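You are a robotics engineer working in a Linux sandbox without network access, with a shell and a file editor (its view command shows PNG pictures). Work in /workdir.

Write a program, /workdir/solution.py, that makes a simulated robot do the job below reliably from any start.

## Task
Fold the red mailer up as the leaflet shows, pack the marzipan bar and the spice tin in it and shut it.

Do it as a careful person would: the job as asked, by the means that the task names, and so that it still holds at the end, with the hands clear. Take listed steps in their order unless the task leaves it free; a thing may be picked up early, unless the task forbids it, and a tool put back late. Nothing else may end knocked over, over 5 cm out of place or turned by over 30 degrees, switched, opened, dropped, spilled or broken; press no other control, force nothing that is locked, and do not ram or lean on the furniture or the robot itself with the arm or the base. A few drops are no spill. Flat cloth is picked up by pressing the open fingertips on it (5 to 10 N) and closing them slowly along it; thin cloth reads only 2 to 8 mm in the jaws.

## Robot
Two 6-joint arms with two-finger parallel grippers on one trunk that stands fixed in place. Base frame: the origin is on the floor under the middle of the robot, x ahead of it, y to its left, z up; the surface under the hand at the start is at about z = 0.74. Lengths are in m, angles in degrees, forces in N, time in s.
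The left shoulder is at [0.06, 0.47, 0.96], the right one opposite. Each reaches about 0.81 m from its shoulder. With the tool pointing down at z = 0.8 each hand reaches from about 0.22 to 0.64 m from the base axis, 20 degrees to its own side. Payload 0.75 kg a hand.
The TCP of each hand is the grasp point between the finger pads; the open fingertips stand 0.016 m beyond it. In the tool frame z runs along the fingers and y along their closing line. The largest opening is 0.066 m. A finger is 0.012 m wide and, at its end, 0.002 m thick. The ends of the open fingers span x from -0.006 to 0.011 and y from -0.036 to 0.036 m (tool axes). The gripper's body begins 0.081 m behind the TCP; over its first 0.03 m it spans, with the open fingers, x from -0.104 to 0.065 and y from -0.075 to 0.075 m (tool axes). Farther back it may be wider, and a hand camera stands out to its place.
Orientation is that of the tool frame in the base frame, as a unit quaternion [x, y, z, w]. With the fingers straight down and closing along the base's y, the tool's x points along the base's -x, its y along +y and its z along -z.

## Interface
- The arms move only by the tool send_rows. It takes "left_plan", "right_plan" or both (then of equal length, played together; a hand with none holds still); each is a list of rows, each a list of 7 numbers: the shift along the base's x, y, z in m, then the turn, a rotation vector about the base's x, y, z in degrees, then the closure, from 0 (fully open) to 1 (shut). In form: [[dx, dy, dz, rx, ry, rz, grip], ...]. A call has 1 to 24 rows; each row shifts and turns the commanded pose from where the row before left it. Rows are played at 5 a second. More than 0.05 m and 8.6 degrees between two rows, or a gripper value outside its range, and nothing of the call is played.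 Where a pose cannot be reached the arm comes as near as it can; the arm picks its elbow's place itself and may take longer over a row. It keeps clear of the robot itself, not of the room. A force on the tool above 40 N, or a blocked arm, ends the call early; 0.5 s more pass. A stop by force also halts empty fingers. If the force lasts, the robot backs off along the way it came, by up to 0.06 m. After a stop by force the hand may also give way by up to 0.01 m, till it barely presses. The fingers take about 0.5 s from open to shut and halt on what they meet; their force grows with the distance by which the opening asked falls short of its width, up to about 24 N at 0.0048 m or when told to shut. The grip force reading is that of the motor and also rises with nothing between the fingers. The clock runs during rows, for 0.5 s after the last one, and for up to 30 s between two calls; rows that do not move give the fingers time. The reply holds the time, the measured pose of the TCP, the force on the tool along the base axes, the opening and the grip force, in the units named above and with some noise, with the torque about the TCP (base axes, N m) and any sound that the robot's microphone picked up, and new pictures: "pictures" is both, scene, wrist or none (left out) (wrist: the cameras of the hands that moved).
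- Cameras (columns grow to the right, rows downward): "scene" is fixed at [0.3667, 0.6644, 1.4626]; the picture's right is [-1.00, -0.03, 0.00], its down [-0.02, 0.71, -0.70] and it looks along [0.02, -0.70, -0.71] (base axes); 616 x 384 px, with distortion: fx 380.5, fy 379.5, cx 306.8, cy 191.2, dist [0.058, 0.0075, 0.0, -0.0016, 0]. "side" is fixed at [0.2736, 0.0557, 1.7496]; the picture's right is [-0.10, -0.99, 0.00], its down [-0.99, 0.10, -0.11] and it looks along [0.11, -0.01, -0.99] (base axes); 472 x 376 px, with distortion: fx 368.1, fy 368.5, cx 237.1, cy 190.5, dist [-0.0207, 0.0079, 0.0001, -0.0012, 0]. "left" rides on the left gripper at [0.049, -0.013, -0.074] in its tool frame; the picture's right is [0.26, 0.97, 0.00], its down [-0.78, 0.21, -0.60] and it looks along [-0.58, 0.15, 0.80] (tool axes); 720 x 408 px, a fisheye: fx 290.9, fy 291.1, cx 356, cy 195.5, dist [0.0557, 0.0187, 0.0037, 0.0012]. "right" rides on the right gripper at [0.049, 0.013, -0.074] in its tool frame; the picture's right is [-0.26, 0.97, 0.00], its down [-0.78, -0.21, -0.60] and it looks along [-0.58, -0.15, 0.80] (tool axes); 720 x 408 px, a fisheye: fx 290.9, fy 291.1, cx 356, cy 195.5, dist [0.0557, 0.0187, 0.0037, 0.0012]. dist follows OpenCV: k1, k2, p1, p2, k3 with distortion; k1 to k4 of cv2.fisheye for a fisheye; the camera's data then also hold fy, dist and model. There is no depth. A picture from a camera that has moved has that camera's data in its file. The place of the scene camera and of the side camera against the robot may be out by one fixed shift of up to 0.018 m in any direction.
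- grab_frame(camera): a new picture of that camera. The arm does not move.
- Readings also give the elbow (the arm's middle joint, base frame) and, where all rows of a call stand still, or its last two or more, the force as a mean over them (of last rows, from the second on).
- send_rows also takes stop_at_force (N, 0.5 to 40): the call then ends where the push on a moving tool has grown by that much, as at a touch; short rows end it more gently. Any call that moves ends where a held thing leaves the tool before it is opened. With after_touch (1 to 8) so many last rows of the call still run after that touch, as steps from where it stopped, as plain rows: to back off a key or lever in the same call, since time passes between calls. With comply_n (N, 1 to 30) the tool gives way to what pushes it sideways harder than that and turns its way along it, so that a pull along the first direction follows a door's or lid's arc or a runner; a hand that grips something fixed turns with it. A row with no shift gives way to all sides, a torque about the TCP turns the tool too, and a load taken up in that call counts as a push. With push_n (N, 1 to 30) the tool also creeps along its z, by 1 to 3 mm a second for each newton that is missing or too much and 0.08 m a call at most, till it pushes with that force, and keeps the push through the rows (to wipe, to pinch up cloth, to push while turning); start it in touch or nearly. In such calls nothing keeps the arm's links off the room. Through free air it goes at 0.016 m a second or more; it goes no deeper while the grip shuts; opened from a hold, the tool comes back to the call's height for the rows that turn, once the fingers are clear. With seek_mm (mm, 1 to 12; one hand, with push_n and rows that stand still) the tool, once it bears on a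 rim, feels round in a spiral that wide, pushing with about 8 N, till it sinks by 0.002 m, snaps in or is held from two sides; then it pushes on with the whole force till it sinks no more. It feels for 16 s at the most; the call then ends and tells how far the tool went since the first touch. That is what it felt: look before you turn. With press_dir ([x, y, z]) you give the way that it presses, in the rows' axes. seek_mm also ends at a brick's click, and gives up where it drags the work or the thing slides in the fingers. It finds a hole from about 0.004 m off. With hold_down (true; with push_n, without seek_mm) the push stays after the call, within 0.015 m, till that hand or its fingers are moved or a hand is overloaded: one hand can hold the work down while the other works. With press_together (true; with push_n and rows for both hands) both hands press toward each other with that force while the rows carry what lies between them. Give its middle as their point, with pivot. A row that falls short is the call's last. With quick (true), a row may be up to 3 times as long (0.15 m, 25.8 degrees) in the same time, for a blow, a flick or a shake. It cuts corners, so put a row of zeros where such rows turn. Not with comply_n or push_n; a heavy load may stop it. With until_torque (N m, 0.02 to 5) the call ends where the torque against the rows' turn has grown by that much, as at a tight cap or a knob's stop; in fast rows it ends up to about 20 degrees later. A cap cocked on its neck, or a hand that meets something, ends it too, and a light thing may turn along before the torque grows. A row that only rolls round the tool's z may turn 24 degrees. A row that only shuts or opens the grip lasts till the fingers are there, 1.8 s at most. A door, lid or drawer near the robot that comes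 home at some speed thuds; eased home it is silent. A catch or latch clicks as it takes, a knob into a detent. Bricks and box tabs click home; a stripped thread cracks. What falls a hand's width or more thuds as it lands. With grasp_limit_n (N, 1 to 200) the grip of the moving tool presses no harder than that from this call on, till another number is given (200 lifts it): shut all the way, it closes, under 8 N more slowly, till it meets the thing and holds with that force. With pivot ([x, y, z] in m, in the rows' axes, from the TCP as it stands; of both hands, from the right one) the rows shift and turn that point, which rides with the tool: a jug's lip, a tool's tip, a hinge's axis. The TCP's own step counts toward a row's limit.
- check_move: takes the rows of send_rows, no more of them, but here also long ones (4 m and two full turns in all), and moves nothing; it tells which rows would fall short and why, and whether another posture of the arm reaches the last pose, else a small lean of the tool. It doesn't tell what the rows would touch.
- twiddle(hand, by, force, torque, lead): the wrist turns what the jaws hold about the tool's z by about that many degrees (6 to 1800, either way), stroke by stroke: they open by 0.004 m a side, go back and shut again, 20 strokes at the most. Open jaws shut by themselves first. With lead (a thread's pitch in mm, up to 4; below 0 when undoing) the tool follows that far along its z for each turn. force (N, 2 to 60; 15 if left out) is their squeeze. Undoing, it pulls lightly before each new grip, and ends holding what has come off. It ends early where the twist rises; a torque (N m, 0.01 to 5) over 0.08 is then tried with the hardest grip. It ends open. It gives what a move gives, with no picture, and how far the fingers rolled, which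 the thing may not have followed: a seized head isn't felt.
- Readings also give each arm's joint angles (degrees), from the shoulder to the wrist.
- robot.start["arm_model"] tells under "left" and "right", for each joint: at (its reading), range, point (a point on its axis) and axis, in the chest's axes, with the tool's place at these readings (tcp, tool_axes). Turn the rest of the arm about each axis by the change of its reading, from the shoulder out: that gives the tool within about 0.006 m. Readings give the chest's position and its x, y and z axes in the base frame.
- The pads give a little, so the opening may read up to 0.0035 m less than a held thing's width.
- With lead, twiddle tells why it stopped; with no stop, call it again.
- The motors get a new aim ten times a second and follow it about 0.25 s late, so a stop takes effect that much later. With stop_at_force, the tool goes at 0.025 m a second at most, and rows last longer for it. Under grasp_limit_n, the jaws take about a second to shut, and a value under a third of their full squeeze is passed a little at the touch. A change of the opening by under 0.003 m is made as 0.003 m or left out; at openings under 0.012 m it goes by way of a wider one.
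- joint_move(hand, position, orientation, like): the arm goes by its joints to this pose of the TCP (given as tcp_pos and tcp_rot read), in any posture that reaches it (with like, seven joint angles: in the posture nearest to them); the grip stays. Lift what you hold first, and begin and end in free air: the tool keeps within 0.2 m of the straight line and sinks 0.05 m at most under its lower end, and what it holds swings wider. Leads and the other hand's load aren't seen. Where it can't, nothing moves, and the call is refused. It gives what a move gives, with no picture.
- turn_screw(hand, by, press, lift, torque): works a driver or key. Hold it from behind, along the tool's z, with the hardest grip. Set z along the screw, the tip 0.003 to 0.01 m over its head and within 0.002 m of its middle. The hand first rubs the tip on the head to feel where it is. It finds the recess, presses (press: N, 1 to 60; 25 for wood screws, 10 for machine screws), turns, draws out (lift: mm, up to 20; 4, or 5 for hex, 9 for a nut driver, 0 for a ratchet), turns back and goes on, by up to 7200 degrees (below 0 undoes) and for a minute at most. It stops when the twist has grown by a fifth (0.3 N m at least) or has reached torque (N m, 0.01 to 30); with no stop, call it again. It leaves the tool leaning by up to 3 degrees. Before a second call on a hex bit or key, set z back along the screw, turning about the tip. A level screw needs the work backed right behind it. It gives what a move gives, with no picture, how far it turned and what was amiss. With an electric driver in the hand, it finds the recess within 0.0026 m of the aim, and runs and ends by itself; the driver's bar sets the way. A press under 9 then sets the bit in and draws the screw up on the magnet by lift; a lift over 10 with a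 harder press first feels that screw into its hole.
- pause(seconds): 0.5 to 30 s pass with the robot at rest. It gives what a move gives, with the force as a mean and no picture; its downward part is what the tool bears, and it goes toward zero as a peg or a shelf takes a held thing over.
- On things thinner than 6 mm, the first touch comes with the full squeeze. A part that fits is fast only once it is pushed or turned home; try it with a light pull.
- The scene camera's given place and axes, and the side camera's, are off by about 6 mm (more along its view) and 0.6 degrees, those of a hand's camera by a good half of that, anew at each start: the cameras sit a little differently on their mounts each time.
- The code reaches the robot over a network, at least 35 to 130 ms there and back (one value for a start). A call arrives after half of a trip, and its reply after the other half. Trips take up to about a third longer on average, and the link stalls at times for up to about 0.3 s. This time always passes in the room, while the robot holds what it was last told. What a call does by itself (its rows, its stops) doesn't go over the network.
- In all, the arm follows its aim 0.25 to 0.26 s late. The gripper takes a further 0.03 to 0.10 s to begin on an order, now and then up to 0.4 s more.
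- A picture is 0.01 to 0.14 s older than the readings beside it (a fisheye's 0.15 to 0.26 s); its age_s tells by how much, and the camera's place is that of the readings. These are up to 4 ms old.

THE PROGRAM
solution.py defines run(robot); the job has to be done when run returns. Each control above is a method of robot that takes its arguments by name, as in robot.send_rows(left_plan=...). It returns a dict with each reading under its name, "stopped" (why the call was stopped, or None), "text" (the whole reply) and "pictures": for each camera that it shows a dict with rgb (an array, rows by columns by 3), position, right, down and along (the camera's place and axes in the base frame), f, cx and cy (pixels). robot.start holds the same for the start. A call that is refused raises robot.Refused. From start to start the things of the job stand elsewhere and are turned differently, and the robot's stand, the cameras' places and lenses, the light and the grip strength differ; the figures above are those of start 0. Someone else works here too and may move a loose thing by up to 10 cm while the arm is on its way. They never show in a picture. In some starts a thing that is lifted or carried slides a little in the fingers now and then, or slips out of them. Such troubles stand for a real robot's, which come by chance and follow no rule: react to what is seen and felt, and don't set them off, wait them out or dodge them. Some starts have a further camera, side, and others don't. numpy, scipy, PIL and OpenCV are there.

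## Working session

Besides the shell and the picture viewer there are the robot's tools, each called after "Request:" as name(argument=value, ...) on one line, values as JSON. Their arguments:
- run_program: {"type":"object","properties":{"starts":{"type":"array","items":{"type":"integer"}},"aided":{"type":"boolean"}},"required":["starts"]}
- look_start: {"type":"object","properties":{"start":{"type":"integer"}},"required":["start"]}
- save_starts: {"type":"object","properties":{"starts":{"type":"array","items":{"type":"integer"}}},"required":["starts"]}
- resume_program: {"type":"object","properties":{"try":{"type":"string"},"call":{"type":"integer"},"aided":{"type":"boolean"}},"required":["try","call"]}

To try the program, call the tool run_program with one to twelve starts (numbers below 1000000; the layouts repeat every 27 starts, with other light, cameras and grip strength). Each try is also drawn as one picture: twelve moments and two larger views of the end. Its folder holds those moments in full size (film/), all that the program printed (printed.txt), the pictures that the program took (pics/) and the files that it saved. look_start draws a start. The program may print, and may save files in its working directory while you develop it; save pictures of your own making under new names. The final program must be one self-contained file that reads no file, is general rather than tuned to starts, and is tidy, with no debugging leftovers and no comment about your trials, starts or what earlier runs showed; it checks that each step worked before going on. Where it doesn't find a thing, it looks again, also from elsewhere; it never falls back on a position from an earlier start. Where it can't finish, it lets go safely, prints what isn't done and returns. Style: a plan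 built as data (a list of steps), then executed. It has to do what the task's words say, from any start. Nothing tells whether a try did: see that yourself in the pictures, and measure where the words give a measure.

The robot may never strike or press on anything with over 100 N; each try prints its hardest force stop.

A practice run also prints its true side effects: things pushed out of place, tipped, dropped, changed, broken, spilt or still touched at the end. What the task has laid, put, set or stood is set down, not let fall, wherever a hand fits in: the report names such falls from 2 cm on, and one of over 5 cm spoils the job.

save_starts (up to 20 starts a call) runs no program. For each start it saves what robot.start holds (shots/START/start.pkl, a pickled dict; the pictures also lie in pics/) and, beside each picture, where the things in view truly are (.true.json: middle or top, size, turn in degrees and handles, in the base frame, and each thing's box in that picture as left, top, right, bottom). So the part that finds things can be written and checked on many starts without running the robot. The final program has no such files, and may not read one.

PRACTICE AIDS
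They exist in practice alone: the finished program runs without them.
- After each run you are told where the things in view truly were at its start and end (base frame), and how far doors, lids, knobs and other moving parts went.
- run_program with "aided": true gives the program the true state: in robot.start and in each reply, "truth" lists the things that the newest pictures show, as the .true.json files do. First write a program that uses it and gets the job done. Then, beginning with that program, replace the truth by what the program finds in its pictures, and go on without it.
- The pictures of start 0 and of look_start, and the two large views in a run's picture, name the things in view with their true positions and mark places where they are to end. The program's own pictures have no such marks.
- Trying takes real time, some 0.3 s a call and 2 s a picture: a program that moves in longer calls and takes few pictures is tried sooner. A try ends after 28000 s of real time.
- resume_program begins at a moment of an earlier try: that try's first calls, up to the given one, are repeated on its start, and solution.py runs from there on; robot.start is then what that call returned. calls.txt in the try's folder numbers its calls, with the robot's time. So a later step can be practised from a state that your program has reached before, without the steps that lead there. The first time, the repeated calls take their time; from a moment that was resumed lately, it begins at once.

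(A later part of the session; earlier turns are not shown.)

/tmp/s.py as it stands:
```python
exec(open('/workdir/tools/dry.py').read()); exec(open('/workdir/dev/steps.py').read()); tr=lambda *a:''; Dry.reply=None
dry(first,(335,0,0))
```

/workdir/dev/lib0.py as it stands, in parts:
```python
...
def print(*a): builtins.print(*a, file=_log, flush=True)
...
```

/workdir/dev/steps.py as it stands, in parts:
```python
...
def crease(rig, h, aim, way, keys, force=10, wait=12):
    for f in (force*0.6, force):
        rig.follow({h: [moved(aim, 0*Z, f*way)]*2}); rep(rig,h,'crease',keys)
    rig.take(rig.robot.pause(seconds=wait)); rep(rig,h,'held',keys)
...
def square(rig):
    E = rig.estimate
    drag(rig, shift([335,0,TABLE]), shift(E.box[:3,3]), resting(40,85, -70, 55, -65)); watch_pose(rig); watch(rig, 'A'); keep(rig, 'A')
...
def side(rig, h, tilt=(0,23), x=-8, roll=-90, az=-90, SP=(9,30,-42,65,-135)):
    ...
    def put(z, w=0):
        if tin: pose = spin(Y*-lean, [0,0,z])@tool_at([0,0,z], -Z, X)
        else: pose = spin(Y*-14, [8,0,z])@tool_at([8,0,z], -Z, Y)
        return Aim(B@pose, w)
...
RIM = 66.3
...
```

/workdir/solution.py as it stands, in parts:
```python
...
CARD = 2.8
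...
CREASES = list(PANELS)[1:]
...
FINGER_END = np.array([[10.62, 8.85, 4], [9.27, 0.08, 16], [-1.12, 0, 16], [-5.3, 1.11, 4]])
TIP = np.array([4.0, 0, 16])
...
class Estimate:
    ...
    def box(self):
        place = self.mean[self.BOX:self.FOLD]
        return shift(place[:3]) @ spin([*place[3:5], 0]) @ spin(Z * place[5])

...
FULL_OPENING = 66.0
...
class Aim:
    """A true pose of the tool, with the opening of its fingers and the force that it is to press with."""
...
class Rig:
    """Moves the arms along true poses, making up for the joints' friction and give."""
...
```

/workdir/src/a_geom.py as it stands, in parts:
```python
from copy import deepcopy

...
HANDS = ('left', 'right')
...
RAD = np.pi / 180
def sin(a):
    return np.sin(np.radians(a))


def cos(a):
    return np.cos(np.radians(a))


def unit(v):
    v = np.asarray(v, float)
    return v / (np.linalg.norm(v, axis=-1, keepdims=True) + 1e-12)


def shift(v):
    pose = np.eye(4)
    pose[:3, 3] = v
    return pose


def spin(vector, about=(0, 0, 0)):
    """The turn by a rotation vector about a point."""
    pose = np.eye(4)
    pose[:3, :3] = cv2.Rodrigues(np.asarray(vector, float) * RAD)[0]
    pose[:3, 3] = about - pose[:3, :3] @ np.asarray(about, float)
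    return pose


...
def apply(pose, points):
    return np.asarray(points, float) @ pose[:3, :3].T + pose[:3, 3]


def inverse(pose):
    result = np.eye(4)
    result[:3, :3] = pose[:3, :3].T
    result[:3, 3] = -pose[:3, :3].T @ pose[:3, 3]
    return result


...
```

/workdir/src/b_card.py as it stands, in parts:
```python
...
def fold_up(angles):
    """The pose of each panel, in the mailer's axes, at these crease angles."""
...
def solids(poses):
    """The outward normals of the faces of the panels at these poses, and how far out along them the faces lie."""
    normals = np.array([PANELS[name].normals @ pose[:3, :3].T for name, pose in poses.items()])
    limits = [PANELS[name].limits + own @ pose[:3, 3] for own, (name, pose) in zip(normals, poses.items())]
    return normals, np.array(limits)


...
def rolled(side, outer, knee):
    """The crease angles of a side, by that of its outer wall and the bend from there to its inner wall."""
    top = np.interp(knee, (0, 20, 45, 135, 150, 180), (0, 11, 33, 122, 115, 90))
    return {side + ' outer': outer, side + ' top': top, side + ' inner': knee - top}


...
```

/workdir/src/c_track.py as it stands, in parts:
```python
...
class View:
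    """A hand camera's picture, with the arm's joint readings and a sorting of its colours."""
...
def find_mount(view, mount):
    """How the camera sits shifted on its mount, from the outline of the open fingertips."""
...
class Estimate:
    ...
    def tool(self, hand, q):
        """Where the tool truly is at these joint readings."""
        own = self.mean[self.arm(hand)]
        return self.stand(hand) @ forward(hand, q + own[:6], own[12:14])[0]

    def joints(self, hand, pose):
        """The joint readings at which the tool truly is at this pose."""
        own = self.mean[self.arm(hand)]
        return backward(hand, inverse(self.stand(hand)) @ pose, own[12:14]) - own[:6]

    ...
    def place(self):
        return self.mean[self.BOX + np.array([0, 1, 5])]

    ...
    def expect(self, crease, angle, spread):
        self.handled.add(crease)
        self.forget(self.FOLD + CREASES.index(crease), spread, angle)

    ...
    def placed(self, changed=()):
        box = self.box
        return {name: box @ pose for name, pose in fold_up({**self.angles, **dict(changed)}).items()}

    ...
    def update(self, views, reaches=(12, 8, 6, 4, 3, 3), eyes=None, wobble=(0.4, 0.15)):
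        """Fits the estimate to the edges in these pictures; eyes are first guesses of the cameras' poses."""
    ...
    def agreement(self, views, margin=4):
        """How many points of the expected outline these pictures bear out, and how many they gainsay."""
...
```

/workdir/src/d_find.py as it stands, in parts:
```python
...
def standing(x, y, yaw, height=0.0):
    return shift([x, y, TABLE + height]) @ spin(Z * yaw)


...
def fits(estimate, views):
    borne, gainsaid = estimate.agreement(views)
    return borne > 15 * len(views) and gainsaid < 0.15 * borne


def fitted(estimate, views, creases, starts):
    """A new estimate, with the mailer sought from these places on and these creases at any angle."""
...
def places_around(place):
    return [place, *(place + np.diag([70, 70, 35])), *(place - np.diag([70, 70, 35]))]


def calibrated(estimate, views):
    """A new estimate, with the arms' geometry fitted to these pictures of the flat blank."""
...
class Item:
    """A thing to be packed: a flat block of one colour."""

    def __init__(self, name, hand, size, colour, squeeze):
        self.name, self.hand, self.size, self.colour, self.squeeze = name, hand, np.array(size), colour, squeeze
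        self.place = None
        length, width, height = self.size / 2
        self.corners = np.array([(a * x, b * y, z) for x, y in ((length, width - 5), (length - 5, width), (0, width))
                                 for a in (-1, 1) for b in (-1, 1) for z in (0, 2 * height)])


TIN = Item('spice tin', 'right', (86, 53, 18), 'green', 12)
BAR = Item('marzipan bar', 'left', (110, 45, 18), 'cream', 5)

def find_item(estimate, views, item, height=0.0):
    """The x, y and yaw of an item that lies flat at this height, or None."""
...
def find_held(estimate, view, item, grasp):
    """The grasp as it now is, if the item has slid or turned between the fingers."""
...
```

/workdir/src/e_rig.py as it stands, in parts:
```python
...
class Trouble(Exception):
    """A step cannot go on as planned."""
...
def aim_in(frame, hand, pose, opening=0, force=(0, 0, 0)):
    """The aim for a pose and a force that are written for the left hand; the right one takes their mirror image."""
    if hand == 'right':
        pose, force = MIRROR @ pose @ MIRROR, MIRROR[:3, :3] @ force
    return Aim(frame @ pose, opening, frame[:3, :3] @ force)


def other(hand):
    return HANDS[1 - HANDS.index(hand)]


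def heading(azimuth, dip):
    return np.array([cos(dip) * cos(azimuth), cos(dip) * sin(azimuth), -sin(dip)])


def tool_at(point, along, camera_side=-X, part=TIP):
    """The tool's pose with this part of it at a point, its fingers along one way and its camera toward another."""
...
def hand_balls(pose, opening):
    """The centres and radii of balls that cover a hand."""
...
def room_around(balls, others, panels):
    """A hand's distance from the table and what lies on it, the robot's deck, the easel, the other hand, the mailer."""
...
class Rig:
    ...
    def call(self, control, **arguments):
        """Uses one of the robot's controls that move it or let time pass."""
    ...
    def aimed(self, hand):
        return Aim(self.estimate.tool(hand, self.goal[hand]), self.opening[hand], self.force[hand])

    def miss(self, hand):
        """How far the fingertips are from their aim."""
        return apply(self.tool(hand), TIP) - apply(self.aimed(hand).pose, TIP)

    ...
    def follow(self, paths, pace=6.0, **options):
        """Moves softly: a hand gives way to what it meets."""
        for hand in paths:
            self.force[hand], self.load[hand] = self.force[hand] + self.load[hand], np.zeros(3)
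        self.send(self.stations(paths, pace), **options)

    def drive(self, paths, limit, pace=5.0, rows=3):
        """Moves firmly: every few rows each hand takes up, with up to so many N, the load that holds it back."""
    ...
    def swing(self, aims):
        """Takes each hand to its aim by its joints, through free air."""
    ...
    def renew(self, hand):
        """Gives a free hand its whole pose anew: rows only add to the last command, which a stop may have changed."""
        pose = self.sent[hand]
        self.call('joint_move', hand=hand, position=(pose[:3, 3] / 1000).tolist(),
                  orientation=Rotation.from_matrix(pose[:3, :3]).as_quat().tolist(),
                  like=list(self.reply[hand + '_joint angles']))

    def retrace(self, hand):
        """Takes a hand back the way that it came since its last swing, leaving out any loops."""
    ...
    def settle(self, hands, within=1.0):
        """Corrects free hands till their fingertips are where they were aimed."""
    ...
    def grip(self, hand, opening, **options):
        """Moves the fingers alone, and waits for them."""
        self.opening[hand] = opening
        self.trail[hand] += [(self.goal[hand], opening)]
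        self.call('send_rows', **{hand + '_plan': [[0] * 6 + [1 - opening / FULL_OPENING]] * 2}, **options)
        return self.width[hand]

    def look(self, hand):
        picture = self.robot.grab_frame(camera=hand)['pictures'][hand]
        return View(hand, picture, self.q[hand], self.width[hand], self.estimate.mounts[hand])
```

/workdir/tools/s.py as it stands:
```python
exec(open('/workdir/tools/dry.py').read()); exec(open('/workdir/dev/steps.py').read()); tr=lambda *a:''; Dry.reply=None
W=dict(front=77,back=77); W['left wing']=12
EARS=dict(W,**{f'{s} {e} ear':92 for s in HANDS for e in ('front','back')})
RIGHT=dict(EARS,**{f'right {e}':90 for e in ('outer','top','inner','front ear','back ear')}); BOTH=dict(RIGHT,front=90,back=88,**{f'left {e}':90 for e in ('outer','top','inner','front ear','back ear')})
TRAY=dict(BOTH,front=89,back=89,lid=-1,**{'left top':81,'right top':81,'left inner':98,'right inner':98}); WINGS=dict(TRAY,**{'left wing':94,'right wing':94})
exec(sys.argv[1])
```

```bash
cd /workdir; cat > src/f_work.py <<'E'


# ---------------------------------------------------------------- working on the mailer
# Poses and forces are written for the left hand and the left side, in the mailer's axes.

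LOWER = np.array([4.0, FULL_OPENING / 2, 16])  # the tip of the open hand's lower finger


def stance(point, azimuth, dip, roll=-90, below=0):
    """The tool's pose by its fingers' heading; at roll 0 its camera is underneath, at -90 to its right.

    The point lies so far from the fingertips' middle toward the lower finger."""
    along = heading(azimuth, dip)
    camera_side = apply(spin(along * roll), heading(azimuth, dip + 90))
    return tool_at(point, along, camera_side, TIP - Y * below * np.sign(roll))


def resting(x, y, azimuth, dip, roll, height=CARD):
    """The pose of the shut fingers standing on a level face."""
    pose = stance([x, y, height], azimuth, dip, roll)
    return shift(Z * (height - apply(pose, FINGER_END[1:3])[:, 2].min())) @ pose


def on(panel, point, angles):
    """Where a point of the flat blank gets to at these crease angles."""
    return apply(fold_up(angles)[panel], point)


def moved(aim, by=(0, 0, 0), force=(0, 0, 0)):
    return Aim(shift(by) @ aim.pose, aim.opening, force)


def above(aim, by=70):
    """The aim drawn back along its fingers."""
    return moved(aim, 12 * Z - by * aim.pose[:3, 2])


def approach(rig, aims):
    """Swings the hands to their aims, and makes sure that the mailer is still where it was."""
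    rig.swing(aims)
    views = [rig.look(hand) for hand in aims]
    borne, gainsaid = rig.estimate.agreement(views, 12)
    if gainsaid > max(25, borne):
        raise Trouble('the mailer is not where it was')
    return views


def press_down(rig, spots, force):
    rig.follow({hand: [moved(spot, 10 * Z), moved(spot, 4 * Z)]
                + [moved(spot, force=-force * share * Z) for share in (0, 0.3, 0.55, 0.8, 1)]
                for hand, spot in spots.items()}, pace=8)
    if any(abs(rig.miss(hand)[2]) > 9 for hand in spots):
        raise Trouble('a finger has not come down on the spot to be held')


def hold(rig, hand, spot, force):
    press_down(rig, {hand: spot}, force)
    rig.holder = hand


def lift_off(rig, hands, rise):
    rig.holder = None
    rig.follow({hand: [moved(rig.aimed(hand)), moved(rig.aimed(hand), rise * Z)] for hand in hands}, pace=10)


def shift_hold(rig, spot, force, rise, pace=15):
    hand = rig.holder
    lift_off(rig, [hand], rise)
    rig.follow({hand: [moved(spot, rise * Z)]}, pace=pace)
    hold(rig, hand, spot, force)


def release(rig, rise=10, by=90):
    """The holder lets go, and draws back along its fingers."""
    hand = rig.holder
    spot = rig.aimed(hand)
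    lift_off(rig, [hand], rise)
    rig.follow({hand: [above(spot, by)]}, pace=15)


def overfold(rig, hand, aim, force):
    """Keeps a wall pressed past its place till its crease has taken a set."""
    for share in (0.6, 1):
        rig.follow({hand: [moved(aim, force=share * rig.estimate.box[:3, :3] @ force)] * 2})
    rig.call('pause', seconds=12)


def withdraw(rig):
    """Takes both hands out of the work, the holder last."""
    for hand in sorted(HANDS, key=lambda hand: hand == rig.holder):
        if hand == rig.holder:
            rig.holder = None
        for _ in range(3):
            with suppress(Trouble):
                rig.retrace(hand)
                break
    rig.holder = None


def handle(estimate, hand):
    """Where a hand presses on the mailer to slide it."""
    angles, turn = estimate.angles, estimate.place[2] * (1 if hand == 'left' else -1)
    if angles['back'] < 20:
        return spin(Z * -turn) @ resting(*apply(spin(Z * turn), [20 + 0.9 * turn, 66, 0])[:2], -70, 55, -65)
    if angles[hand + ' outer'] > 70:
        return resting(0, 95, -90, 40, -90, RIM)
    if angles[hand + ' top'] > 10:
        return resting(0, 55, -90, 65, -90)
    return resting(-28, 130, -90, 55, -110) if angles['front'] < 40 else resting(0, 132, -90, 55, 120)


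def drag(rig, place):
    """Slides the mailer to this x, y and yaw under the fingertips of both hands."""
    start = rig.estimate.place
    spots = {hand: rig.aim(hand, handle(rig.estimate, hand)) for hand in HANDS}
    approach(rig, {hand: moved(spot, 40 * Z) for hand, spot in spots.items()})
    press_down(rig, spots, 8)

    def slid(spot, share):
        tip = apply(spot.pose, TIP)
        motion = standing(*start + (place - start) * share**np.array([0.7, 0.7, 1])) @ inverse(standing(*start))
        return moved(spot, apply(motion, tip) - tip, -8 * Z)

    rig.drive({hand: [slid(spot, share) for share in (0.25, 0.5, 0.75, 1, 1, 1, 1)] for hand, spot in spots.items()},
              7, pace=7, rows=4)
    rig.estimate.put(place, 8, 3)
    lift_off(rig, HANDS, 40)


LOW = stance([-30, 135, 150], -85, 27, 180)
HIGH = stance([0, 200, 330], -85, 15, 180)
ASIDE = stance([-60, 170, 190], -65, 35, 180)


def look_from(rig, lookout):
    """A picture from each hand; they keep their distance from the deck and the easel wherever the mailer is."""
    frame = standing(*np.clip(rig.estimate.place, [335, -70, -16], [480, 70, 16]))
    rig.swing({hand: aim_in(frame, hand, lookout, FULL_OPENING) for hand in HANDS})
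    return [rig.look(hand) for hand in HANDS]


def survey(rig, creases, guesses, lookouts=(LOW,)):
    """Finds where the mailer stands and how these creases stand, beginning with each guess in turn."""
    views = [view for lookout in lookouts for view in look_from(rig, lookout)]
    for further in (ASIDE, HIGH, None):
        bent = [crease for crease in CREASES if (crease in guesses[0].handled or crease in creases)
                and not crease.endswith(('top', 'inner'))]
        searches = [(guess, creases, [guess.place]) for guess in guesses]
        for guess, sought, starts in searches + [(guess, bent, places_around(guess.place)) for guess in guesses]:
            found = fitted(guess, views, sought, starts)
            if fits(found, views):
                rig.estimate = found
                return
        if further is not None:
            views = views[-2:] + look_from(rig, further)
    raise Trouble('the mailer cannot be made out')


def bring(rig, place):
    """Drags the mailer till it stands near this x, y and yaw."""
    for attempt in range(5):
        off = rig.estimate.place - place
        if np.hypot(*off[:2]) < 16 and abs(off[2]) < 6:
            return
        before = deepcopy(rig.estimate)
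        drag(rig, place)
        survey(rig, [], [rig.estimate, before])
    raise Trouble('the mailer does not slide to its place')


CALIBRATION = [tool_at(point, heading(azimuth, dip), camera_side) for point, azimuth, dip, camera_side in (
    ((270, 130, 900), -60, 80, (-1, 0, 0)), ((300, 170, 830), -90, 35, (-1, 0, 0)),
    ((350, 150, 830), -150, 70, (-0.3, 1, 0)), ((350, 130, 830), -10, 70, (-1, -0.5, 0)))]


def calibrate(rig):
    """Finds the flat blank, and from its outline how far the arms and their cameras are off their readings."""
    rig.estimate.put([330, 0, 0], 15, 5)
    estimate, views = deepcopy(rig.estimate), []
    for pose in CALIBRATION:
        rig.swing({hand: aim_in(np.eye(4), hand, pose, FULL_OPENING) for hand in HANDS})
        views += [rig.look(hand) for hand in HANDS]
    for hand, mount in estimate.mounts.items():
        estimate.mounts[hand] = shift(np.median([find_mount(view, mount) for view in views if view.hand == hand], 0)) @ mount
    views = [View(view.hand, view.picture, view.q, view.opening, estimate.mounts[view.hand]) for view in views]
    estimate = calibrated(estimate, views)
    if not all(fits(estimate, [view]) for view in views):
        raise Trouble('the pictures do not agree on where the blank lies')
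    rig.estimate = estimate
E
cat > src/g_fold.py <<'E'


# ---------------------------------------------------------------- folding

def open_wing(rig, holder_spot):
    """Lifts the flat left wing by a fingertip's friction on its edge, so that it stays open; gives the table's height."""
    hinge, width = shift([186, 87, 0]), 52.2

    def at(y, z, force=(0, 0, 0)):
        return rig.aim('left', hinge @ stance([0, y, z], -90, 76, below=33), FULL_OPENING, force)

    def arc(angle, radius, push):
        return at(radius * cos(angle), table + radius * sin(angle), -push * heading(90, -angle))

    def tip():
        return apply(inverse(rig.estimate.box @ hinge) @ rig.tool('left'), LOWER)

    views = approach(rig, {'left': at(width + 8, 50), 'right': above(rig.aim('right', holder_spot))})
    rig.estimate.update(views, (8, 5, 4, 3))
    hold(rig, 'right', rig.aim('right', holder_spot), 12)
    for gap in (3.5, 6.5, 5):
        rig.follow({'left': [at(width + gap + 0.5, 6)]}, pace=10)
        rig.settle(['left'])
        rig.follow({'left': [at(width + gap, 0.5), at(width + gap, 0.5, -3 * Z)]}, pace=3)
        table = tip()[2]
        rig.follow({'left': [at(width, table, (0, -6.5, -1.5))] * 2}, pace=1)
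        radius = tip()[1]
        rig.follow({'left': [arc(angle, radius, 6.5) for angle in np.linspace(0, 48, 8)]})
        out, up = tip()[1:] - [0, table]
        angle = np.arctan2(up, out) / RAD
        rig.follow({'left': [arc(angle * 0.7, radius, 3), arc(angle * 0.6, radius + 10, 0)]})
        if np.hypot(out, up) > width - 7:
            return table
        rig.follow({'left': [at(width + 12, 25)]}, pace=10)
    raise Trouble("the finger slips off the wing's edge")


def behind_back(rig, wall, reach, y, turn, rise):
    """The open left hand with its lower finger behind the back wall or the lid, so far from the floor."""
    up, out = heading(0, -wall), heading(0, 90 - wall)
    away = cos(rise) * (cos(turn) * Y + sin(turn) * out) + sin(rise) * up
    return rig.aim('left', tool_at(on('back', [56.5 + reach, y, 0], {'back': wall}), -away, -up, LOWER), FULL_OPENING)


def raise_back(rig):
    """Gets a finger under the left wing, and with it swings the lid and the back wall up."""
    def low(y, z):
        return rig.aim('left', stance([186, y, table + z], -90, 35, below=33), FULL_OPENING)

    angles, table, spot = rig.estimate.angles, 0.5, resting(-32, 44, -71, 46, -105)
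    if angles['back'] < 10 and angles['left wing'] < 18:
        table = open_wing(rig, resting(175, 45, -60, 55, -65))
        rig.follow({'left': [low(149, 12)]})
        shift_hold(rig, rig.aim('right', spot), 17, 25)
    else:
        approach(rig, {'left': low(170, 40), 'right': above(rig.aim('right', spot))})
        hold(rig, 'right', rig.aim('right', spot), 17)
    rig.follow({'left': [low(149, 8), low(143, 4)]})
    rig.settle(['left'])
    rig.drive({'left': [low(128, 3.5)]}, 4, pace=3)
    way = [behind_back(rig, *key) for key in (
        (3, 125, 112, -35, 0), (8, 110, 84, -32, 0), (20, 88, 80, -25, 5), (45, 80, 80, -10, 12), (70, 78, 80, 3, 18),
        (90, 72, 80, 14, 20), (109, 68, 80, 31, 22))]
    rig.drive({'left': way}, 10, pace=7)
    rig.drive({'left': way[-2:-4:-1]}, 10, pace=10)
    rig.follow({'left': [behind_back(rig, *key) for key in (
        (44, 80, 80, -8, 12), (44, 80, 160, -8, 12), (60, 120, 200, -10, 30))]}, pace=10)
    lift_off(rig, ['right'], 40)


def fold_back(rig):
    """Folds the back wall far over the floor, so that it springs back to about upright."""
    entry = min(44, rig.estimate.angles['back'] - 6)
    spot = rig.aim('right', resting(-38, -10, -5, 43, 75))
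    approach(rig, {'right': moved(spot, 40 * Z), 'left': behind_back(rig, 50, 100, 200, -5, 20)})
    hold(rig, 'right', spot, 17)
    rig.follow({'left': [behind_back(rig, entry, 74, 160, -6, 14), behind_back(rig, entry, 70, 80, -6, 14)]}, pace=10)
    way = [behind_back(rig, *key) for key in (
        (54, 68, 80, -6, 14), (70, 64, 80, 3, 18), (90, 62, 80, 18, 22), (105, 61, 80, 32, 22), (124, 58, 78, 48, 22),
        (135, 56, 76, 60, 20), (143, 55, 76, 66, 15))]
    rig.drive({'left': way[:5]}, 16, pace=7)
    rig.drive({'left': way[3::-1]}, 16, pace=12)
    shift_hold(rig, rig.aim('right', resting(-106, -20, -20, 43, 75)), 14, 12)
    rig.drive({'left': way[1:]}, 8, pace=8)
    overfold(rig, 'left', way[-1], [-4, 0, -9])
    rig.follow({'left': way[4:1:-1]}, pace=12)
    rig.follow({'left': [behind_back(rig, 64, 64, 80, 0, 18), behind_back(rig, 64, 90, 170, 0, 18)]}, pace=10)
    lift_off(rig, ['right'], 40)


def get_under(rig, hand, low, edge, depth, tilt):
    """The other hand tips the mailer back by its lid while a finger goes under a panel that lies flat.

    low(reach, height) is that finger's aim; the panel ends at the reach of its edge."""
    helper, angles = other(hand), rig.estimate.angles
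    give = max(0, angles['back'] - 71) if angles['right outer'] < 60 else 0

    def at_lid(turn, off=0):
        point = on('lid', [195, 25, CARD + off], angles)
        return rig.aim(helper, stance(apply(spin(Y * turn, 57 * X), point), -30, 52, -20))

    turn = tilt + give
    approach(rig, {helper: at_lid(0, 45), hand: low(edge + 20, 35)})
    rig.follow({helper: [at_lid(0, 8), at_lid(0), at_lid(turn / 2), at_lid(turn)],
                hand: [low(edge + 12, 10), low(edge + 8, 4.5)]}, pace=7)
    rig.settle([hand])
    rig.follow({hand: [low(edge - depth, 3.5)]}, pace=4)
    rig.follow({helper: [at_lid(turn / 2), at_lid(0), at_lid(0, 45)]}, pace=8)
    rig.estimate.expect('back', angles['back'] - give, 3)


def fold_front(rig):
    """Folds the front wall far over the floor with a finger behind it, so that it springs back to about upright."""
    def low(reach, z):
        return rig.aim('right', stance([-56.5 - reach, -18, z], -5, 54, 90, 33), FULL_OPENING)

    def at(wall, reach, dip=52):
        point = on('front', [-56.5 - reach, -18, 0], {'front': wall})
        return rig.aim('right', stance(point, -5, dip, 90, 22), 44)

    wall, spot = rig.estimate.angles['front'], rig.aim('left', resting(28, 77, -85, 42.5, 120))
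    if wall < 25:
        get_under(rig, 'right', low, 60, 17, 11)
        rig.swing({'left': above(spot, 90)})
        hold(rig, 'left', spot, 16)
    else:
        approach(rig, {'left': above(spot, 90), 'right': above(at(wall - 20, 75), 50)})
        hold(rig, 'left', spot, 16)
        rig.follow({'right': [at(wall - 20, 75), at(wall - 20, 50)]})
    way = [at(*key) for key in ((20, 47), (45, 48), (70, 51), (95, 52), (120, 52, 54), (140, 52, 56), (144, 52, 58))
           if key[0] > wall]
    rig.drive({'right': way}, 8, pace=7)
    overfold(rig, 'right', way[-1], [5, 0, -10])
    rig.follow({'right': [at(140, 52, 56), at(120, 52, 54), at(95, 52)]}, pace=12)
    rig.follow({'right': [at(64, 52), moved(at(64, 52), [-20, 0, 50])]}, pace=10)
    release(rig, by=70)


def fold_ear(rig, hand, wall):
    """Folds an ear far in with the shut fingers, so that it springs back to about square."""
    ear, way, angles = f'left {wall} ear', 1 if wall == 'back' else -1, rig.estimate.angles

    def at(angle, turn, lean=0, dip=42, out=38, up=22, off=1.5):
        point = on(ear, [way * (56.5 + up), 95 + out, -off], {wall: angles[wall] + lean, ear: angle})
        return rig.aim(hand, stance(point, -90 + way * turn, dip, 90))

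    angle = min(0, angles[f'{hand} {wall} ear'])
    start = at(angle, angle - 6, out=36, off=32) if wall == 'back' else at(angle, angle, out=36, off=24)
    rig.swing({hand: above(start, 60)})
    rig.follow({hand: [start]}, pace=12)
    keys = ((25, -2 - 2 * way, 4), (55, 0, 4), (90, 4, 0), (120, 8, -3), (140, 11, -6), (156, 15, -9), (156, 15, -9))
    rig.drive({hand: [at(*key) for key in keys]}, 8, pace=7)
    rig.call('pause', seconds=6)
    free = at(76, 0, dip=44, up=24)
    rig.follow({hand: [at(*keys[3]), free, beside(rig, hand, free, [0, 30, 40])]}, pace=10)
    rig.estimate.expect(f'{hand} {wall} ear', 96, 5)


def beside(rig, hand, aim, by):
    """The aim shifted in the mailer's axes; y is toward the hand's own side."""
    return moved(aim, rig.aim(hand, np.eye(4), force=by).force)


def fold_ears(rig, hand):
    spot = rig.aim(other(hand), resting(14, 30, -48, 71, -143))
    approach(rig, {other(hand): above(spot, 90), hand: rig.aim(hand, stance([0, 190, 90], -90, 45, 90))})
    hold(rig, other(hand), spot, 13)
    for wall in ('back', 'front'):
        if rig.estimate.angles[f'{hand} {wall} ear'] < 85:
            fold_ear(rig, hand, wall)
    release(rig)


def under_side(rig, hand, outer, knee, reach, x, dip=43):
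    """The shut fingers under a side's inner wall, so far from its crease."""
    return rig.aim(hand, stance(on('left inner', [x, 168 + reach, -1.5], rolled('left', outer, knee)), -90, dip))


def lift_side(rig, hand):
    """Gets a finger under a flat side and bends it up, so that it stays raised."""
    def low(y, z):
        return rig.aim(hand, stance([-25, y, z], -90, 43))

    get_under(rig, hand, low, 228, 8, 17)
    spot = rig.aim(other(hand), resting(-9, -82, -78, 60, 187))
    rig.swing({other(hand): above(spot, 90)})
    hold(rig, other(hand), spot, 14)
    rig.drive({hand: [under_side(rig, hand, *key) for key in (
        (3, 10, 48, -25), (12, 25, 45, -25), (24, 45, 42, -15), (48, 55, 42, -10))]}, 8, pace=7)
    free = under_side(rig, hand, 12, 16, 46, -15)
    rig.follow({hand: [under_side(rig, hand, 28, 30, 44, -12), free, beside(rig, hand, free, [0, 35, 5]),
                       beside(rig, hand, free, [0, 55, 60])]}, pace=10)
    release(rig, 5, 100)


def bend_knee(rig, hand):
    """Bends a side between its outer and its inner wall, while the other hand keeps the outer wall down."""
    angles, spot = rig.estimate.angles, rig.aim(other(hand), resting(-9, -110, -78, 60, 187))
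    slope = sum(angles[f'{hand} {part}'] for part in ('outer', 'top', 'inner'))
    start = under_side(rig, hand, 8, min(slope - 22, 22), 48, -15)
    approach(rig, {other(hand): above(spot, 100), hand: beside(rig, hand, start, [0, 50, 40])})
    rig.follow({hand: [beside(rig, hand, start, [0, 30, 0]), start]}, pace=8)
    rig.follow({other(hand): [above(spot, 15)]}, pace=10)
    rig.settle([other(hand)])
    hold(rig, other(hand), spot, 15)
    way = [under_side(rig, hand, *key) for key in (
        (12, 45, 45, -15), (16, 62, 45, -10), (19, 80, 45, -5), (19, 100, 45, 0, 45), (17, 120, 45, 0, 48))]
    rig.drive({hand: way + way[-1:]}, 8, pace=6)
    rig.call('pause', seconds=4)
    free = under_side(rig, hand, 8, 40, 45, 0, 45)
    rig.follow({hand: [way[3], way[2], free, beside(rig, hand, free, [0, 10, 25])]}, pace=10)
    release(rig, 5, 100)


MIDDLE = resting(9, 30, -42, 65, -135)


def stand_walls(rig):
    """Pushes the back and the front wall upright, so that the ears' top edges lie level for the side to roll over."""
    def at_wing(wall):
        point = on('left wing', [190, 112, -1.5], {'back': wall, 'left wing': angles['right wing']})
        return rig.aim('right', stance(point, -105, 25))

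    def at_front(wall):
        return rig.aim('right', stance(on('front', [-108, 55, -1.5], {'front': wall}), -50, 70, -46))

    angles, spot = rig.estimate.angles, rig.aim('left', MIDDLE)
    approach(rig, {'left': above(spot, 90), 'right': rig.aim('right', stance([0, 230, 130], -90, 45))})
    hold(rig, 'left', spot, 14)
    rig.swing({'right': above(at_wing(60), 50)})
    rig.follow({'right': [*map(at_wing, (60, 75, 85, 91, 80)), above(at_wing(75))]}, pace=8)
    rig.estimate.expect('back', 88, 3)
    rig.swing({'right': rig.aim('right', stance([-40, 170, 130], -60, 55, -70))})
    rig.swing({'right': above(at_front(52), 50)})
    rig.follow({'right': [*map(at_front, (52, 75, 85, 95, 75)), above(at_front(70), 60)]})
    release(rig)


def roll_side(rig, hand):
    """Rolls a side up and over the ears between the two fingers of one hand, and locks it."""
    def straddle(outer, knee, up, reach, off=0):
        angles = rolled('left', outer, knee)
        low, high = on('left outer', [-8, 98.3 + up, -off], angles), on('left inner', [-8, 168 + reach, -0.5], angles)
        low[2] = max(low[2], 3)
        across, middle = unit(low - high), (low + high) / 2
        dip = np.arctan2(across[1], -across[2]) / RAD
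        pose = spin(-across * np.interp(dip, (42, 72), (0, 23)), middle) @ stance(middle, -90, dip)
        return rig.aim(hand, pose, min(FULL_OPENING, np.linalg.norm(low - high)))

    spot, start = rig.aim(other(hand), MIDDLE), beside(rig, hand, straddle(26, 110, 60, 43, 16), [0, 72, 0])
    approach(rig, {other(hand): above(spot, 90), hand: above(start)})
    hold(rig, other(hand), spot, 14)
    rig.follow({hand: [start]}, pace=10)
    rig.settle([hand])
    for key in ((26, 110, 60, 43, 16), (38, 106, 54, 42, 2), (60, 88, 55, 43), (80, 72, 55, 44), (89, 68, 55, 44),
                (90, 95, 50, 45), (90, 120, 35, 45), (90, 145, 24, 45), (90, 165, 19, 45)):
        rig.drive({hand: [straddle(*key)]}, 8, pace=6)
    lift_off(rig, [other(hand)], 10)
    rig.follow({other(hand): [beside(rig, other(hand), above(spot, 90), 30 * Y)]}, pace=15)
    lock_side(rig, hand, straddle(90, 180, 18, 45))


def lock_side(rig, hand, pinch):
    """Pinches a rolled side together and pushes it down till its tabs click into the floor."""
    def at(opening, lean=0, inward=0, push=0):
        turn = spin(rig.estimate.box[:3, 0] * lean * (1 if hand == 'left' else -1), apply(pinch.pose, TIP))
        return moved(beside(rig, hand, Aim(turn @ pinch.pose, opening), [0, -inward, -3]), force=-push * Z)

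    clicks = rig.clicks
    for _ in range(3):
        rig.follow({hand: [at(22, 8, 5)] * 2}, pace=3)
        rig.follow({hand: [at(0, 8)] * 3}, grasp_limit_n=200)
        rig.follow({hand: [at(0)] * 2}, pace=3)
        if rig.width[hand] > 12:
            continue
        rig.follow({hand: [at(7)] * 2})
        for push in (6, 11, 16):
            if rig.clicks == clicks:
                rig.follow({hand: [at(7, push=push)] * 3})
        rig.follow({hand: [at(7)] * 2})
        if rig.clicks > clicks:
            break
    rig.grip(hand, 30)
    rig.follow({hand: [above(at(30), 110)]}, pace=12)
    rig.trail = {hand: [] for hand in HANDS}
    if rig.clicks == clicks:
        raise Trouble("the side's tabs have not clicked home")


def fold_wing(rig, hand):
    """Folds a wing of the lid far in with the shut fingers, so that it springs back to about square."""
    def at(wing, lid, azimuth, off=1.5):
        point = on('left wing', [183.7, 127, -off], {'back': back, 'lid': lid, 'left wing': wing})
        return rig.aim(hand, stance(point, azimuth, 14, 90))

    back, spot = rig.estimate.angles['back'], rig.aim(other(hand), resting(-30, -98, -80, 43, 66, RIM - 0.5))
    start = at(0, -3, -108, 22)
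    approach(rig, {other(hand): moved(spot, 60 * Z), hand: moved(above(start), 30 * Z)})
    hold(rig, other(hand), spot, 13)
    rig.follow({hand: [above(start, 50), start]}, pace=12)
    way = [at(*key) for key in ((5, 2, -108), (25, 10, -104), (55, 10, -98), (90, 3, -90), (120, -4, -80),
                                (140, -7, -74), (156, -7, -70), (156, -7, -70))]
    for aim in way:
        rig.drive({hand: [aim]}, 7, pace=7)
    rig.call('pause', seconds=6)
    rig.follow({hand: [way[4], way[3], at(72, 0, -90), above(at(72, 0, -90), 60)]}, pace=10)
    lift_off(rig, [other(hand)], 50)


WALL_TOP = resting(-25, 95, -90, 40, -90, RIM)


def fold_tuck(rig):
    """Pinches the tuck flap and bends it square, so that it springs back to about half of that."""
    def at(tuck, opening, out=0, lid=0):
        flap = fold_up({'back': angles['back'], 'lid': lid, 'tuck': tuck})['tuck']
        return rig.aim('right', flap @ tool_at([256, 57, CARD / 2], -heading(21, 0), -X) @ shift(-out * Z), opening)

    angles, spot = rig.estimate.angles, rig.aim('left', WALL_TOP)
    approach(rig, {'left': moved(spot, 50 * Z), 'right': at(angles['tuck'], 60, 55, angles['lid'])})
    hold(rig, 'left', spot, 12)
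    rig.follow({'right': [at(angles['tuck'], 60, 0, angles['lid'])]}, pace=10)
    rig.settle(['right'])
    rig.grip('right', 0, grasp_limit_n=200)
    rig.follow({'right': [at(tuck, 0) for tuck in (15, 30, 45, 60, 75, 92) if tuck > angles['tuck']]}, pace=5)
    rig.call('pause', seconds=3)
    rig.follow({'right': [at(70, 0), at(48, 0)]})
    rig.grip('right', 50)
    rig.follow({'right': [at(48, 50, 70)]}, pace=10)
    lift_off(rig, ['left'], 50)


def shut_lid(rig):
    """With one finger on the lid and one on the tuck flap, leads the flap in behind the front wall and presses home."""
    def at(lid, tuck, turn=0, opening=None, off=0):
        state = {'back': angles['back'], 'lid': lid, 'tuck': tuck}
        top, front = on('lid', [202.7, 45, 0], state), on('tuck', [266, 45, 0], state)
        across, lean = apply(spin(Y * turn), unit(top - front)), np.interp(lid, (0, 55), (62, 56))
        into = np.cross(across, Y) * -np.sign(across[0])
        opening = opening or np.linalg.norm(top - front)
        pose = tool_at(top - across * opening / 2 - into * (off + 5 * sin(lean)), into * cos(lean) - Y * sin(lean),
                       -Y * cos(lean) - into * sin(lean))
        return rig.aim('right', pose, min(FULL_OPENING, opening))

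    angles, spot = rig.estimate.angles, rig.aim('left', WALL_TOP)
    lid, tuck = angles['lid'], angles['tuck']
    approach(rig, {'left': moved(spot, 50 * Z), 'right': above(at(lid, tuck, 0, FULL_OPENING, 8), 75)})
    hold(rig, 'left', spot, 12)
    rig.follow({'right': [at(lid, tuck, 0, FULL_OPENING, 6)]}, pace=10)
    rig.settle(['right'])
    for key in ((lid + 8, tuck + 2), (25, 55), (38, 70), (47, 90), (52, 108), (56, 114), (62, 114), (67, 110)):
        if key[0] > lid:
            rig.drive({'right': [at(*key)]}, 8, pace=5)
    for key in ((71, 105, 14), (80, 98, 26), (90, 90, 36)):
        rig.drive({'right': [at(*key, FULL_OPENING)]}, 10, pace=4)
    shut = rig.aimed('right')
    rig.follow({'right': [moved(shut, force=-8 * Z)] * 2})
    rig.call('pause', seconds=8)
    rig.follow({'right': [shut, moved(shut, 60 * Z)]}, pace=8)
    lift_off(rig, ['left'], 60)
E
sed -i 's/^from copy import deepcopy$/from contextlib import suppress\nfrom copy import deepcopy/' src/a_geom.py; head -5 src/a_geom.py
```

```text
from contextlib import suppress
from copy import deepcopy

import cv2
import numpy as np
```

```bash
cd /workdir; python3 - <<'E'
def sub(f,a,b):
    s=open(f).read(); assert s.count(a)==1,(f,a,s.count(a)); open(f,'w').write(s.replace(a,b))
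f='src/d_find.py'
sub(f,'''    """A thing to be packed: a flat block of one colour."""

    def __init__(self, name, hand, size, colour, squeeze):
        self.name, self.hand, self.size, self.colour, self.squeeze = name, hand, np.array(size), colour, squeeze
        self.place = None
''','''    """A flat block of one colour; how it is gripped, and the x, yaw, height and tilt at which it is packed."""

    def __init__(self, name, hand, size, colour, squeeze, lean, packed):
        self.name, self.hand, self.size, self.colour = name, hand, np.array(size), colour
        self.squeeze, self.lean, (self.x, self.yaw, self.height, self.tilt) = squeeze, lean, packed
        self.side = 1 if hand == 'left' else -1
''')
sub(f,"'green', 12)","'green', 12, 12, (2, 0, CARD, 0))")
sub(f,"'cream', 5)","'cream', 5, 0, (8, 90, CARD + 18, 14))")
f='src/f_work.py'
sub(f,"""        estimate.mounts[hand] = shift(np.median([find_mount(view, mount) for view in views if view.hand == hand], 0)) @ mount
""","""        moves = [find_mount(view, mount) for view in views if view.hand == hand]
        estimate.mounts[hand] = shift(np.median(moves, 0)) @ mount
""")
sub(f,'''def approach(rig, aims):''','''def beside(rig, hand, aim, by):
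    """The aim shifted in the mailer's axes; y is toward the hand's own side."""
    return moved(aim, rig.aim(hand, np.eye(4), force=by).force)


def approach(rig, aims):''')
f='src/g_fold.py'
sub(f,'''def beside(rig, hand, aim, by):
    """The aim shifted in the mailer's axes; y is toward the hand's own side."""
    return moved(aim, rig.aim(hand, np.eye(4), force=by).force)


''','')
sub(f,'''    """Lifts the flat left wing by a fingertip's friction on its edge, so that it stays open; gives the table's height."""''','''    """Lifts the flat left wing by a fingertip's friction on its edge till it stays open; gives the table's height."""''')
E
cat > src/h_pack.py <<'E'


# ---------------------------------------------------------------- packing

def grasp_of(lean):
    """The tool's pose in an item's axes, leaning so far along its length."""
    return spin(-Y * lean, 5 * Z) @ tool_at(5 * Z, -Z, X)


def strain(rig, hand, poses):
    """By how much a hand, at these poses, is short of room around it and in its joints."""
    q = np.array([rig.estimate.joints(hand, pose) for pose in poses])
    panels, others = solids(rig.estimate.placed()), hand_balls(rig.tool(other(hand)), FULL_OPENING)
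    room = np.array([room_around(hand_balls(pose, FULL_OPENING), others, panels)[1:] for pose in poses])
    short = np.c_[15 - room, abs(q[:, [3, 5]]) - 155, q[:, 4] - 112, 28 - q[:, 2]].clip(0).max(0)
    turns = abs(np.diff(q[:, 5]))
    return short.sum() + turns.sum() / 60 + 100 * (turns.max() > 120)


def locate(rig, item):
    """The x, y and yaw of an item, looked for from one place after another."""
    views = []
    for x, y in ((360, 330), (360, 450), (340, 210), (480, 330), (330, 90)):
        rig.swing({item.hand: aim_in(np.eye(4), item.hand, tool_at([x, y, 1000], -Z, Y), FULL_OPENING)})
        views = views[-1:] + [rig.look(item.hand)]
        place = find_item(rig.estimate, views, item)
        if place is not None:
            return place
    raise Trouble(f'the {item.name} is not to be seen')


def holds(rig, item):
    return abs(rig.width[item.hand] - item.size[1]) < 5


def take_up(rig, item, place, leans, way):
    """Homes in on an item and grips it in the way that suits its poses on the way; gives the grasp and those poses."""
    hand = item.hand

    def at(height):
        return Aim(standing(*place, height) @ grasp, FULL_OPENING)

    def cost(choice):
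        return strain(rig, hand, [pose @ grasp_of(choice[1]) for pose in way(choice[0])]) + abs(choice[1]) / 8

    for _ in range(5):
        place, lean = min(((place + turn * Z, lean) for turn in range(-360, 361, 180) for lean in leans), key=cost)
        grasp = grasp_of(lean)
        rig.swing({hand: at(75)})
        for height, lower in ((75, 26), (26, 0)):
            seen = find_item(rig.estimate, [rig.look(hand)], item)
            if seen is None:
                raise Trouble(f'the {item.name} is not where it was')
            off = (seen - place + 90 * Z) % [np.inf, np.inf, 180] - 90 * Z
            off[:2] = (seen - place)[:2]
            if np.linalg.norm(off) > 14:
                rig.follow({hand: [at(75)]}, pace=12)
                place = place + off
                break
            place = place + off
            rig.follow({hand: [at(height), at(lower)]}, pace=9)
            rig.settle([hand] if lower else [])
        else:
            rig.grip(hand, 0, grasp_limit_n=item.squeeze)
            if holds(rig, item):
                return grasp, way(place)
            raise Trouble(f'the fingers have not found the {item.name}')
    raise Trouble(f'the {item.name} does not keep still')


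def carry(rig, item, grasp, poses, pace):
    """Takes a held item through these poses; a hand that loses it is to leave straight upward."""
    hand = item.hand
    try:
        rig.follow({hand: [Aim(pose @ grasp, 0) for pose in poses]}, pace=pace)
        if not holds(rig, item):
            raise Trouble(f'the {item.name} has slipped out')
    except Trouble:
        if not holds(rig, item):
            rig.trail[hand] = []
            rig.follow({hand: [above(Aim(rig.tool(hand), 0), 50)]}, pace=10)
            rig.trail[hand] = []
        raise


def set_down(rig, item, grasp, pose, opening):
    """Lowers a held item to this pose, allowing for any slide in the fingers, and lets go."""
    hand = item.hand
    rig.settle([hand])
    slid = apply(find_held(rig.estimate, rig.look(hand), item, grasp), TIP) - apply(grasp, TIP)
    grasp = shift(slid) @ grasp
    carry(rig, item, grasp, [shift(8 * Z) @ pose, pose], 4)
    rig.follow({hand: [moved(rig.aimed(hand), force=-1.5 * Z)]})
    rig.grip(hand, opening, grasp_limit_n=200)
    rig.follow({hand: [above(rig.aimed(hand), 90)]}, pace=12)
    rig.trail[hand] = []


def park(rig, item):
    """Sets an item aside, clear of where the hands will work."""
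    goal = np.array([300, 375 * item.side, 90 * item.side])

    def way(place):
        return [standing(*place)] + [standing(*between, 14) for between in np.linspace(place, goal, 6)]

    grasp, poses = take_up(rig, item, locate(rig, item), (0, 15, -15, 28, -28), way)
    carry(rig, item, grasp, poses[1:], 10)
    set_down(rig, item, grasp, standing(*goal), FULL_OPENING)
    place = find_item(rig.estimate, [rig.look(item.hand)], item)
    if place is None or np.hypot(*(place - goal)[:2]) > 40:
        raise Trouble(f'the {item.name} has not been set aside')


def pack(rig, item):
    """Lays an item in the middle of the mailer; the hand leans away from the lid."""
    box, turn = rig.estimate.box, rig.estimate.place[2]

    def in_box(rise, x=0, y=0):
        height = item.height + rise + item.size[1] / 2 * sin(item.tilt)
        return box @ shift([item.x + x, y, height]) @ spin(-Y * item.tilt, 5 * Z) @ spin(Z * item.yaw)

    def way(place):
        near = [*apply(box, [-25, 170 * item.side, 0])[:2], turn + item.yaw]
        return ([standing(*place)] + [standing(*between, 105) for between in np.linspace(place, near, 5)]
                + [in_box(100 - item.height, -25, 130 * item.side), in_box(100 - item.height, -8)])

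    rig.swing({other(item.hand): rig.aim(other(item.hand), stance([-60, 260, 150], -90, 60), FULL_OPENING)})
    grasp, poses = take_up(rig, item, locate(rig, item), [item.lean], way)
    carry(rig, item, grasp, poses[1:] + [in_box(18)], 12)
    set_down(rig, item, grasp, in_box(0), min(FULL_OPENING, item.size[1] + 12))
    rig.grip(item.hand, FULL_OPENING)
    place = find_item(rig.estimate, [rig.look(item.hand)], item, item.height)
    if place is None or (abs(apply(inverse(box) @ standing(*place), item.corners)[:, :2]) > [58, 82]).any():
        raise Trouble(f'the {item.name} does not lie in the mailer')
E
cat > src/i_plan.py <<'E'


# ---------------------------------------------------------------- the plan

class Step:
    """What is done, where the mailer has to stand for it, and how its creases are to stand afterwards.

    folds gives a crease's least, likely and greatest angle; stirs names creases that may move along."""

    def __init__(self, name, action, *arguments, place=None, folds=None, stirs=(), lookouts=(LOW,)):
        self.name, self.action, self.arguments, self.place, self.lookouts = name, action, arguments, place, lookouts
        self.folds = folds or {}
        self.creases = [crease for crease in (*self.folds, *stirs) if not crease.endswith(('top', 'inner'))]

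    def amiss(self, angles):
        return [f'the {crease} stands at {angles[crease]:.0f} degrees'
                for crease, (least, _, most) in self.folds.items() if not least <= angles[crease] <= most]


NEAR, FAR, CENTRAL = (335, 0, 0), (472, 0, 15), (412, 0, 0)
TRIES = 5


def ears_of(hand):
    return [f'{hand} back ear', f'{hand} front ear']


def side_steps(hand):
    def folds(*ranges):
        return dict(zip((f'{hand} outer', f'{hand} top', f'{hand} inner'), ranges))

    walls = ['back', 'front', *ears_of(hand)]
    steps = [Step(f'lift the {hand} side', lift_side, hand, place=CENTRAL, stirs=walls,
                  folds=folds((-9, 14, 60), (8, 24, 130), (-20, 4, 60))),
             Step(f'bend the {hand} side at its top', bend_knee, hand, place=CENTRAL, stirs=walls,
                  folds=folds((-9, 10, 60), (30, 63, 130), (-20, 2, 60))),
             Step(f'roll the {hand} side in and lock it', roll_side, hand, place=CENTRAL,
                  folds={**folds((82, 90, 98), (50, 82, 120), (60, 98, 130)),
                         **dict.fromkeys(walls, (60, 89, 120))})]
    if hand == 'right':
        steps.insert(2, Step('stand both walls upright', stand_walls, place=CENTRAL,
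                             folds={'back': (82, 88, 99), 'front': (79, 85, 99)}))
    return steps


PLAN = [
    Step('find the blank', calibrate),
    Step('set the spice tin aside', park, TIN),
    Step('set the marzipan bar aside', park, BAR),
    Step('raise the back wall', raise_back, place=NEAR, stirs=['lid'],
         folds={'back': (43, 51, 100), 'left wing': (-9, 14, 70)}),
    Step('fold the back wall up', fold_back, place=FAR, stirs=['lid', 'left back ear', 'right back ear'],
         folds={'back': (79, 87, 110)}),
    Step('fold the front wall up', fold_front, place=FAR, stirs=['back', 'left front ear', 'right front ear'],
         folds={'front': (77, 84, 110)}),
    *(Step(f'fold the {hand} ears in', fold_ears, hand, place=CENTRAL, stirs=['back', 'front'],
           folds=dict.fromkeys(ears_of(hand), (80, 97, 130))) for hand in ('right', 'left')),
    *side_steps('right'),
    *side_steps('left'),
    Step('pack the spice tin', pack, TIN, place=CENTRAL, stirs=['back']),
    Step('pack the marzipan bar', pack, BAR, place=CENTRAL, stirs=['back']),
    *(Step(f'fold the {hand} wing in', fold_wing, hand, place=CENTRAL, stirs=['lid'], lookouts=(LOW, HIGH),
           folds={f'{hand} wing': (84, 94, 125)}) for hand in HANDS),
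    Step('bend the tuck flap', fold_tuck, place=CENTRAL, stirs=['lid'], lookouts=(LOW, HIGH),
         folds={'tuck': (35, 49, 100)}),
    Step('shut the lid', shut_lid, place=CENTRAL, lookouts=(LOW, HIGH),
         folds={'lid': (85, 91, 100), 'tuck': (70, 88, 110)}),
]


def attempt(rig, step):
    """Tries a step once and looks at what has come of it; gives what is still amiss."""
    amiss, before = [], deepcopy(rig.estimate)
    try:
        if step.place:
            bring(rig, np.array(step.place))
            before = deepcopy(rig.estimate)
        step.action(rig, *step.arguments)
    except Trouble as trouble:
        amiss.append(str(trouble))
        withdraw(rig)
    if step.creases or amiss and step.action is not calibrate:
        after = deepcopy(rig.estimate)
        for crease, (_, likely, _) in step.folds.items():
            after.expect(crease, likely, 5)
        guesses = [before, after] if amiss else [after, before]
        rig.estimate = guesses[0]
        try:
            survey(rig, step.creases, guesses, step.lookouts)
        except Trouble as trouble:
            amiss.append(str(trouble))
            withdraw(rig)
    return amiss or step.amiss(rig.estimate.angles)


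def carry_out(rig, plan):
    """Does the steps in their order; gives those that are not done."""
    for index, step in enumerate(plan):
        for _ in range(TRIES):
            amiss = attempt(rig, step)
            if not amiss:
                break
            print(f'{step.name}: {"; ".join(amiss)}')
        else:
            return plan[index:]
    return []


def run(robot):
    rig = Rig(robot)
    with suppress(Trouble):
        for hand in HANDS:
            rig.renew(hand)
    left_over = carry_out(rig, PLAN)
    if left_over:
        print('Not done:', ', '.join(step.name for step in left_over))
    else:
        print('The mailer is folded, packed and shut.')
E
python3 - <<'E'
f='/workdir/src/h_pack.py'; s=open(f).read()
s=s.replace("""            off = (seen - place + 90 * Z) % [np.inf, np.inf, 180] - 90 * Z
            off[:2] = (seen - place)[:2]
            if np.linalg.norm(off) > 14:
                rig.follow({hand: [at(75)]}, pace=12)
                place = place + off
                break
            place = place + off
""","""            seen[2] += 180 * round((place[2] - seen[2]) / 180)
            if np.linalg.norm(seen - place) > 14:
                rig.follow({hand: [at(75)]}, pace=12)
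                place = seen
                break
            place = seen
""")
open(f,'w').write(s)
E
cat src/[a-y]_*.py > /tmp/s.py; python3 -m py_compile /tmp/s.py; awk 'length>120{print FILENAME": "FNR}' src/*.py; wc -l /tmp/s.py; python3 -m pyflakes /tmp/s.py 2>&1 | head
```

```text
1834 /tmp/s.py
python3.13: No module named pyflakes
```

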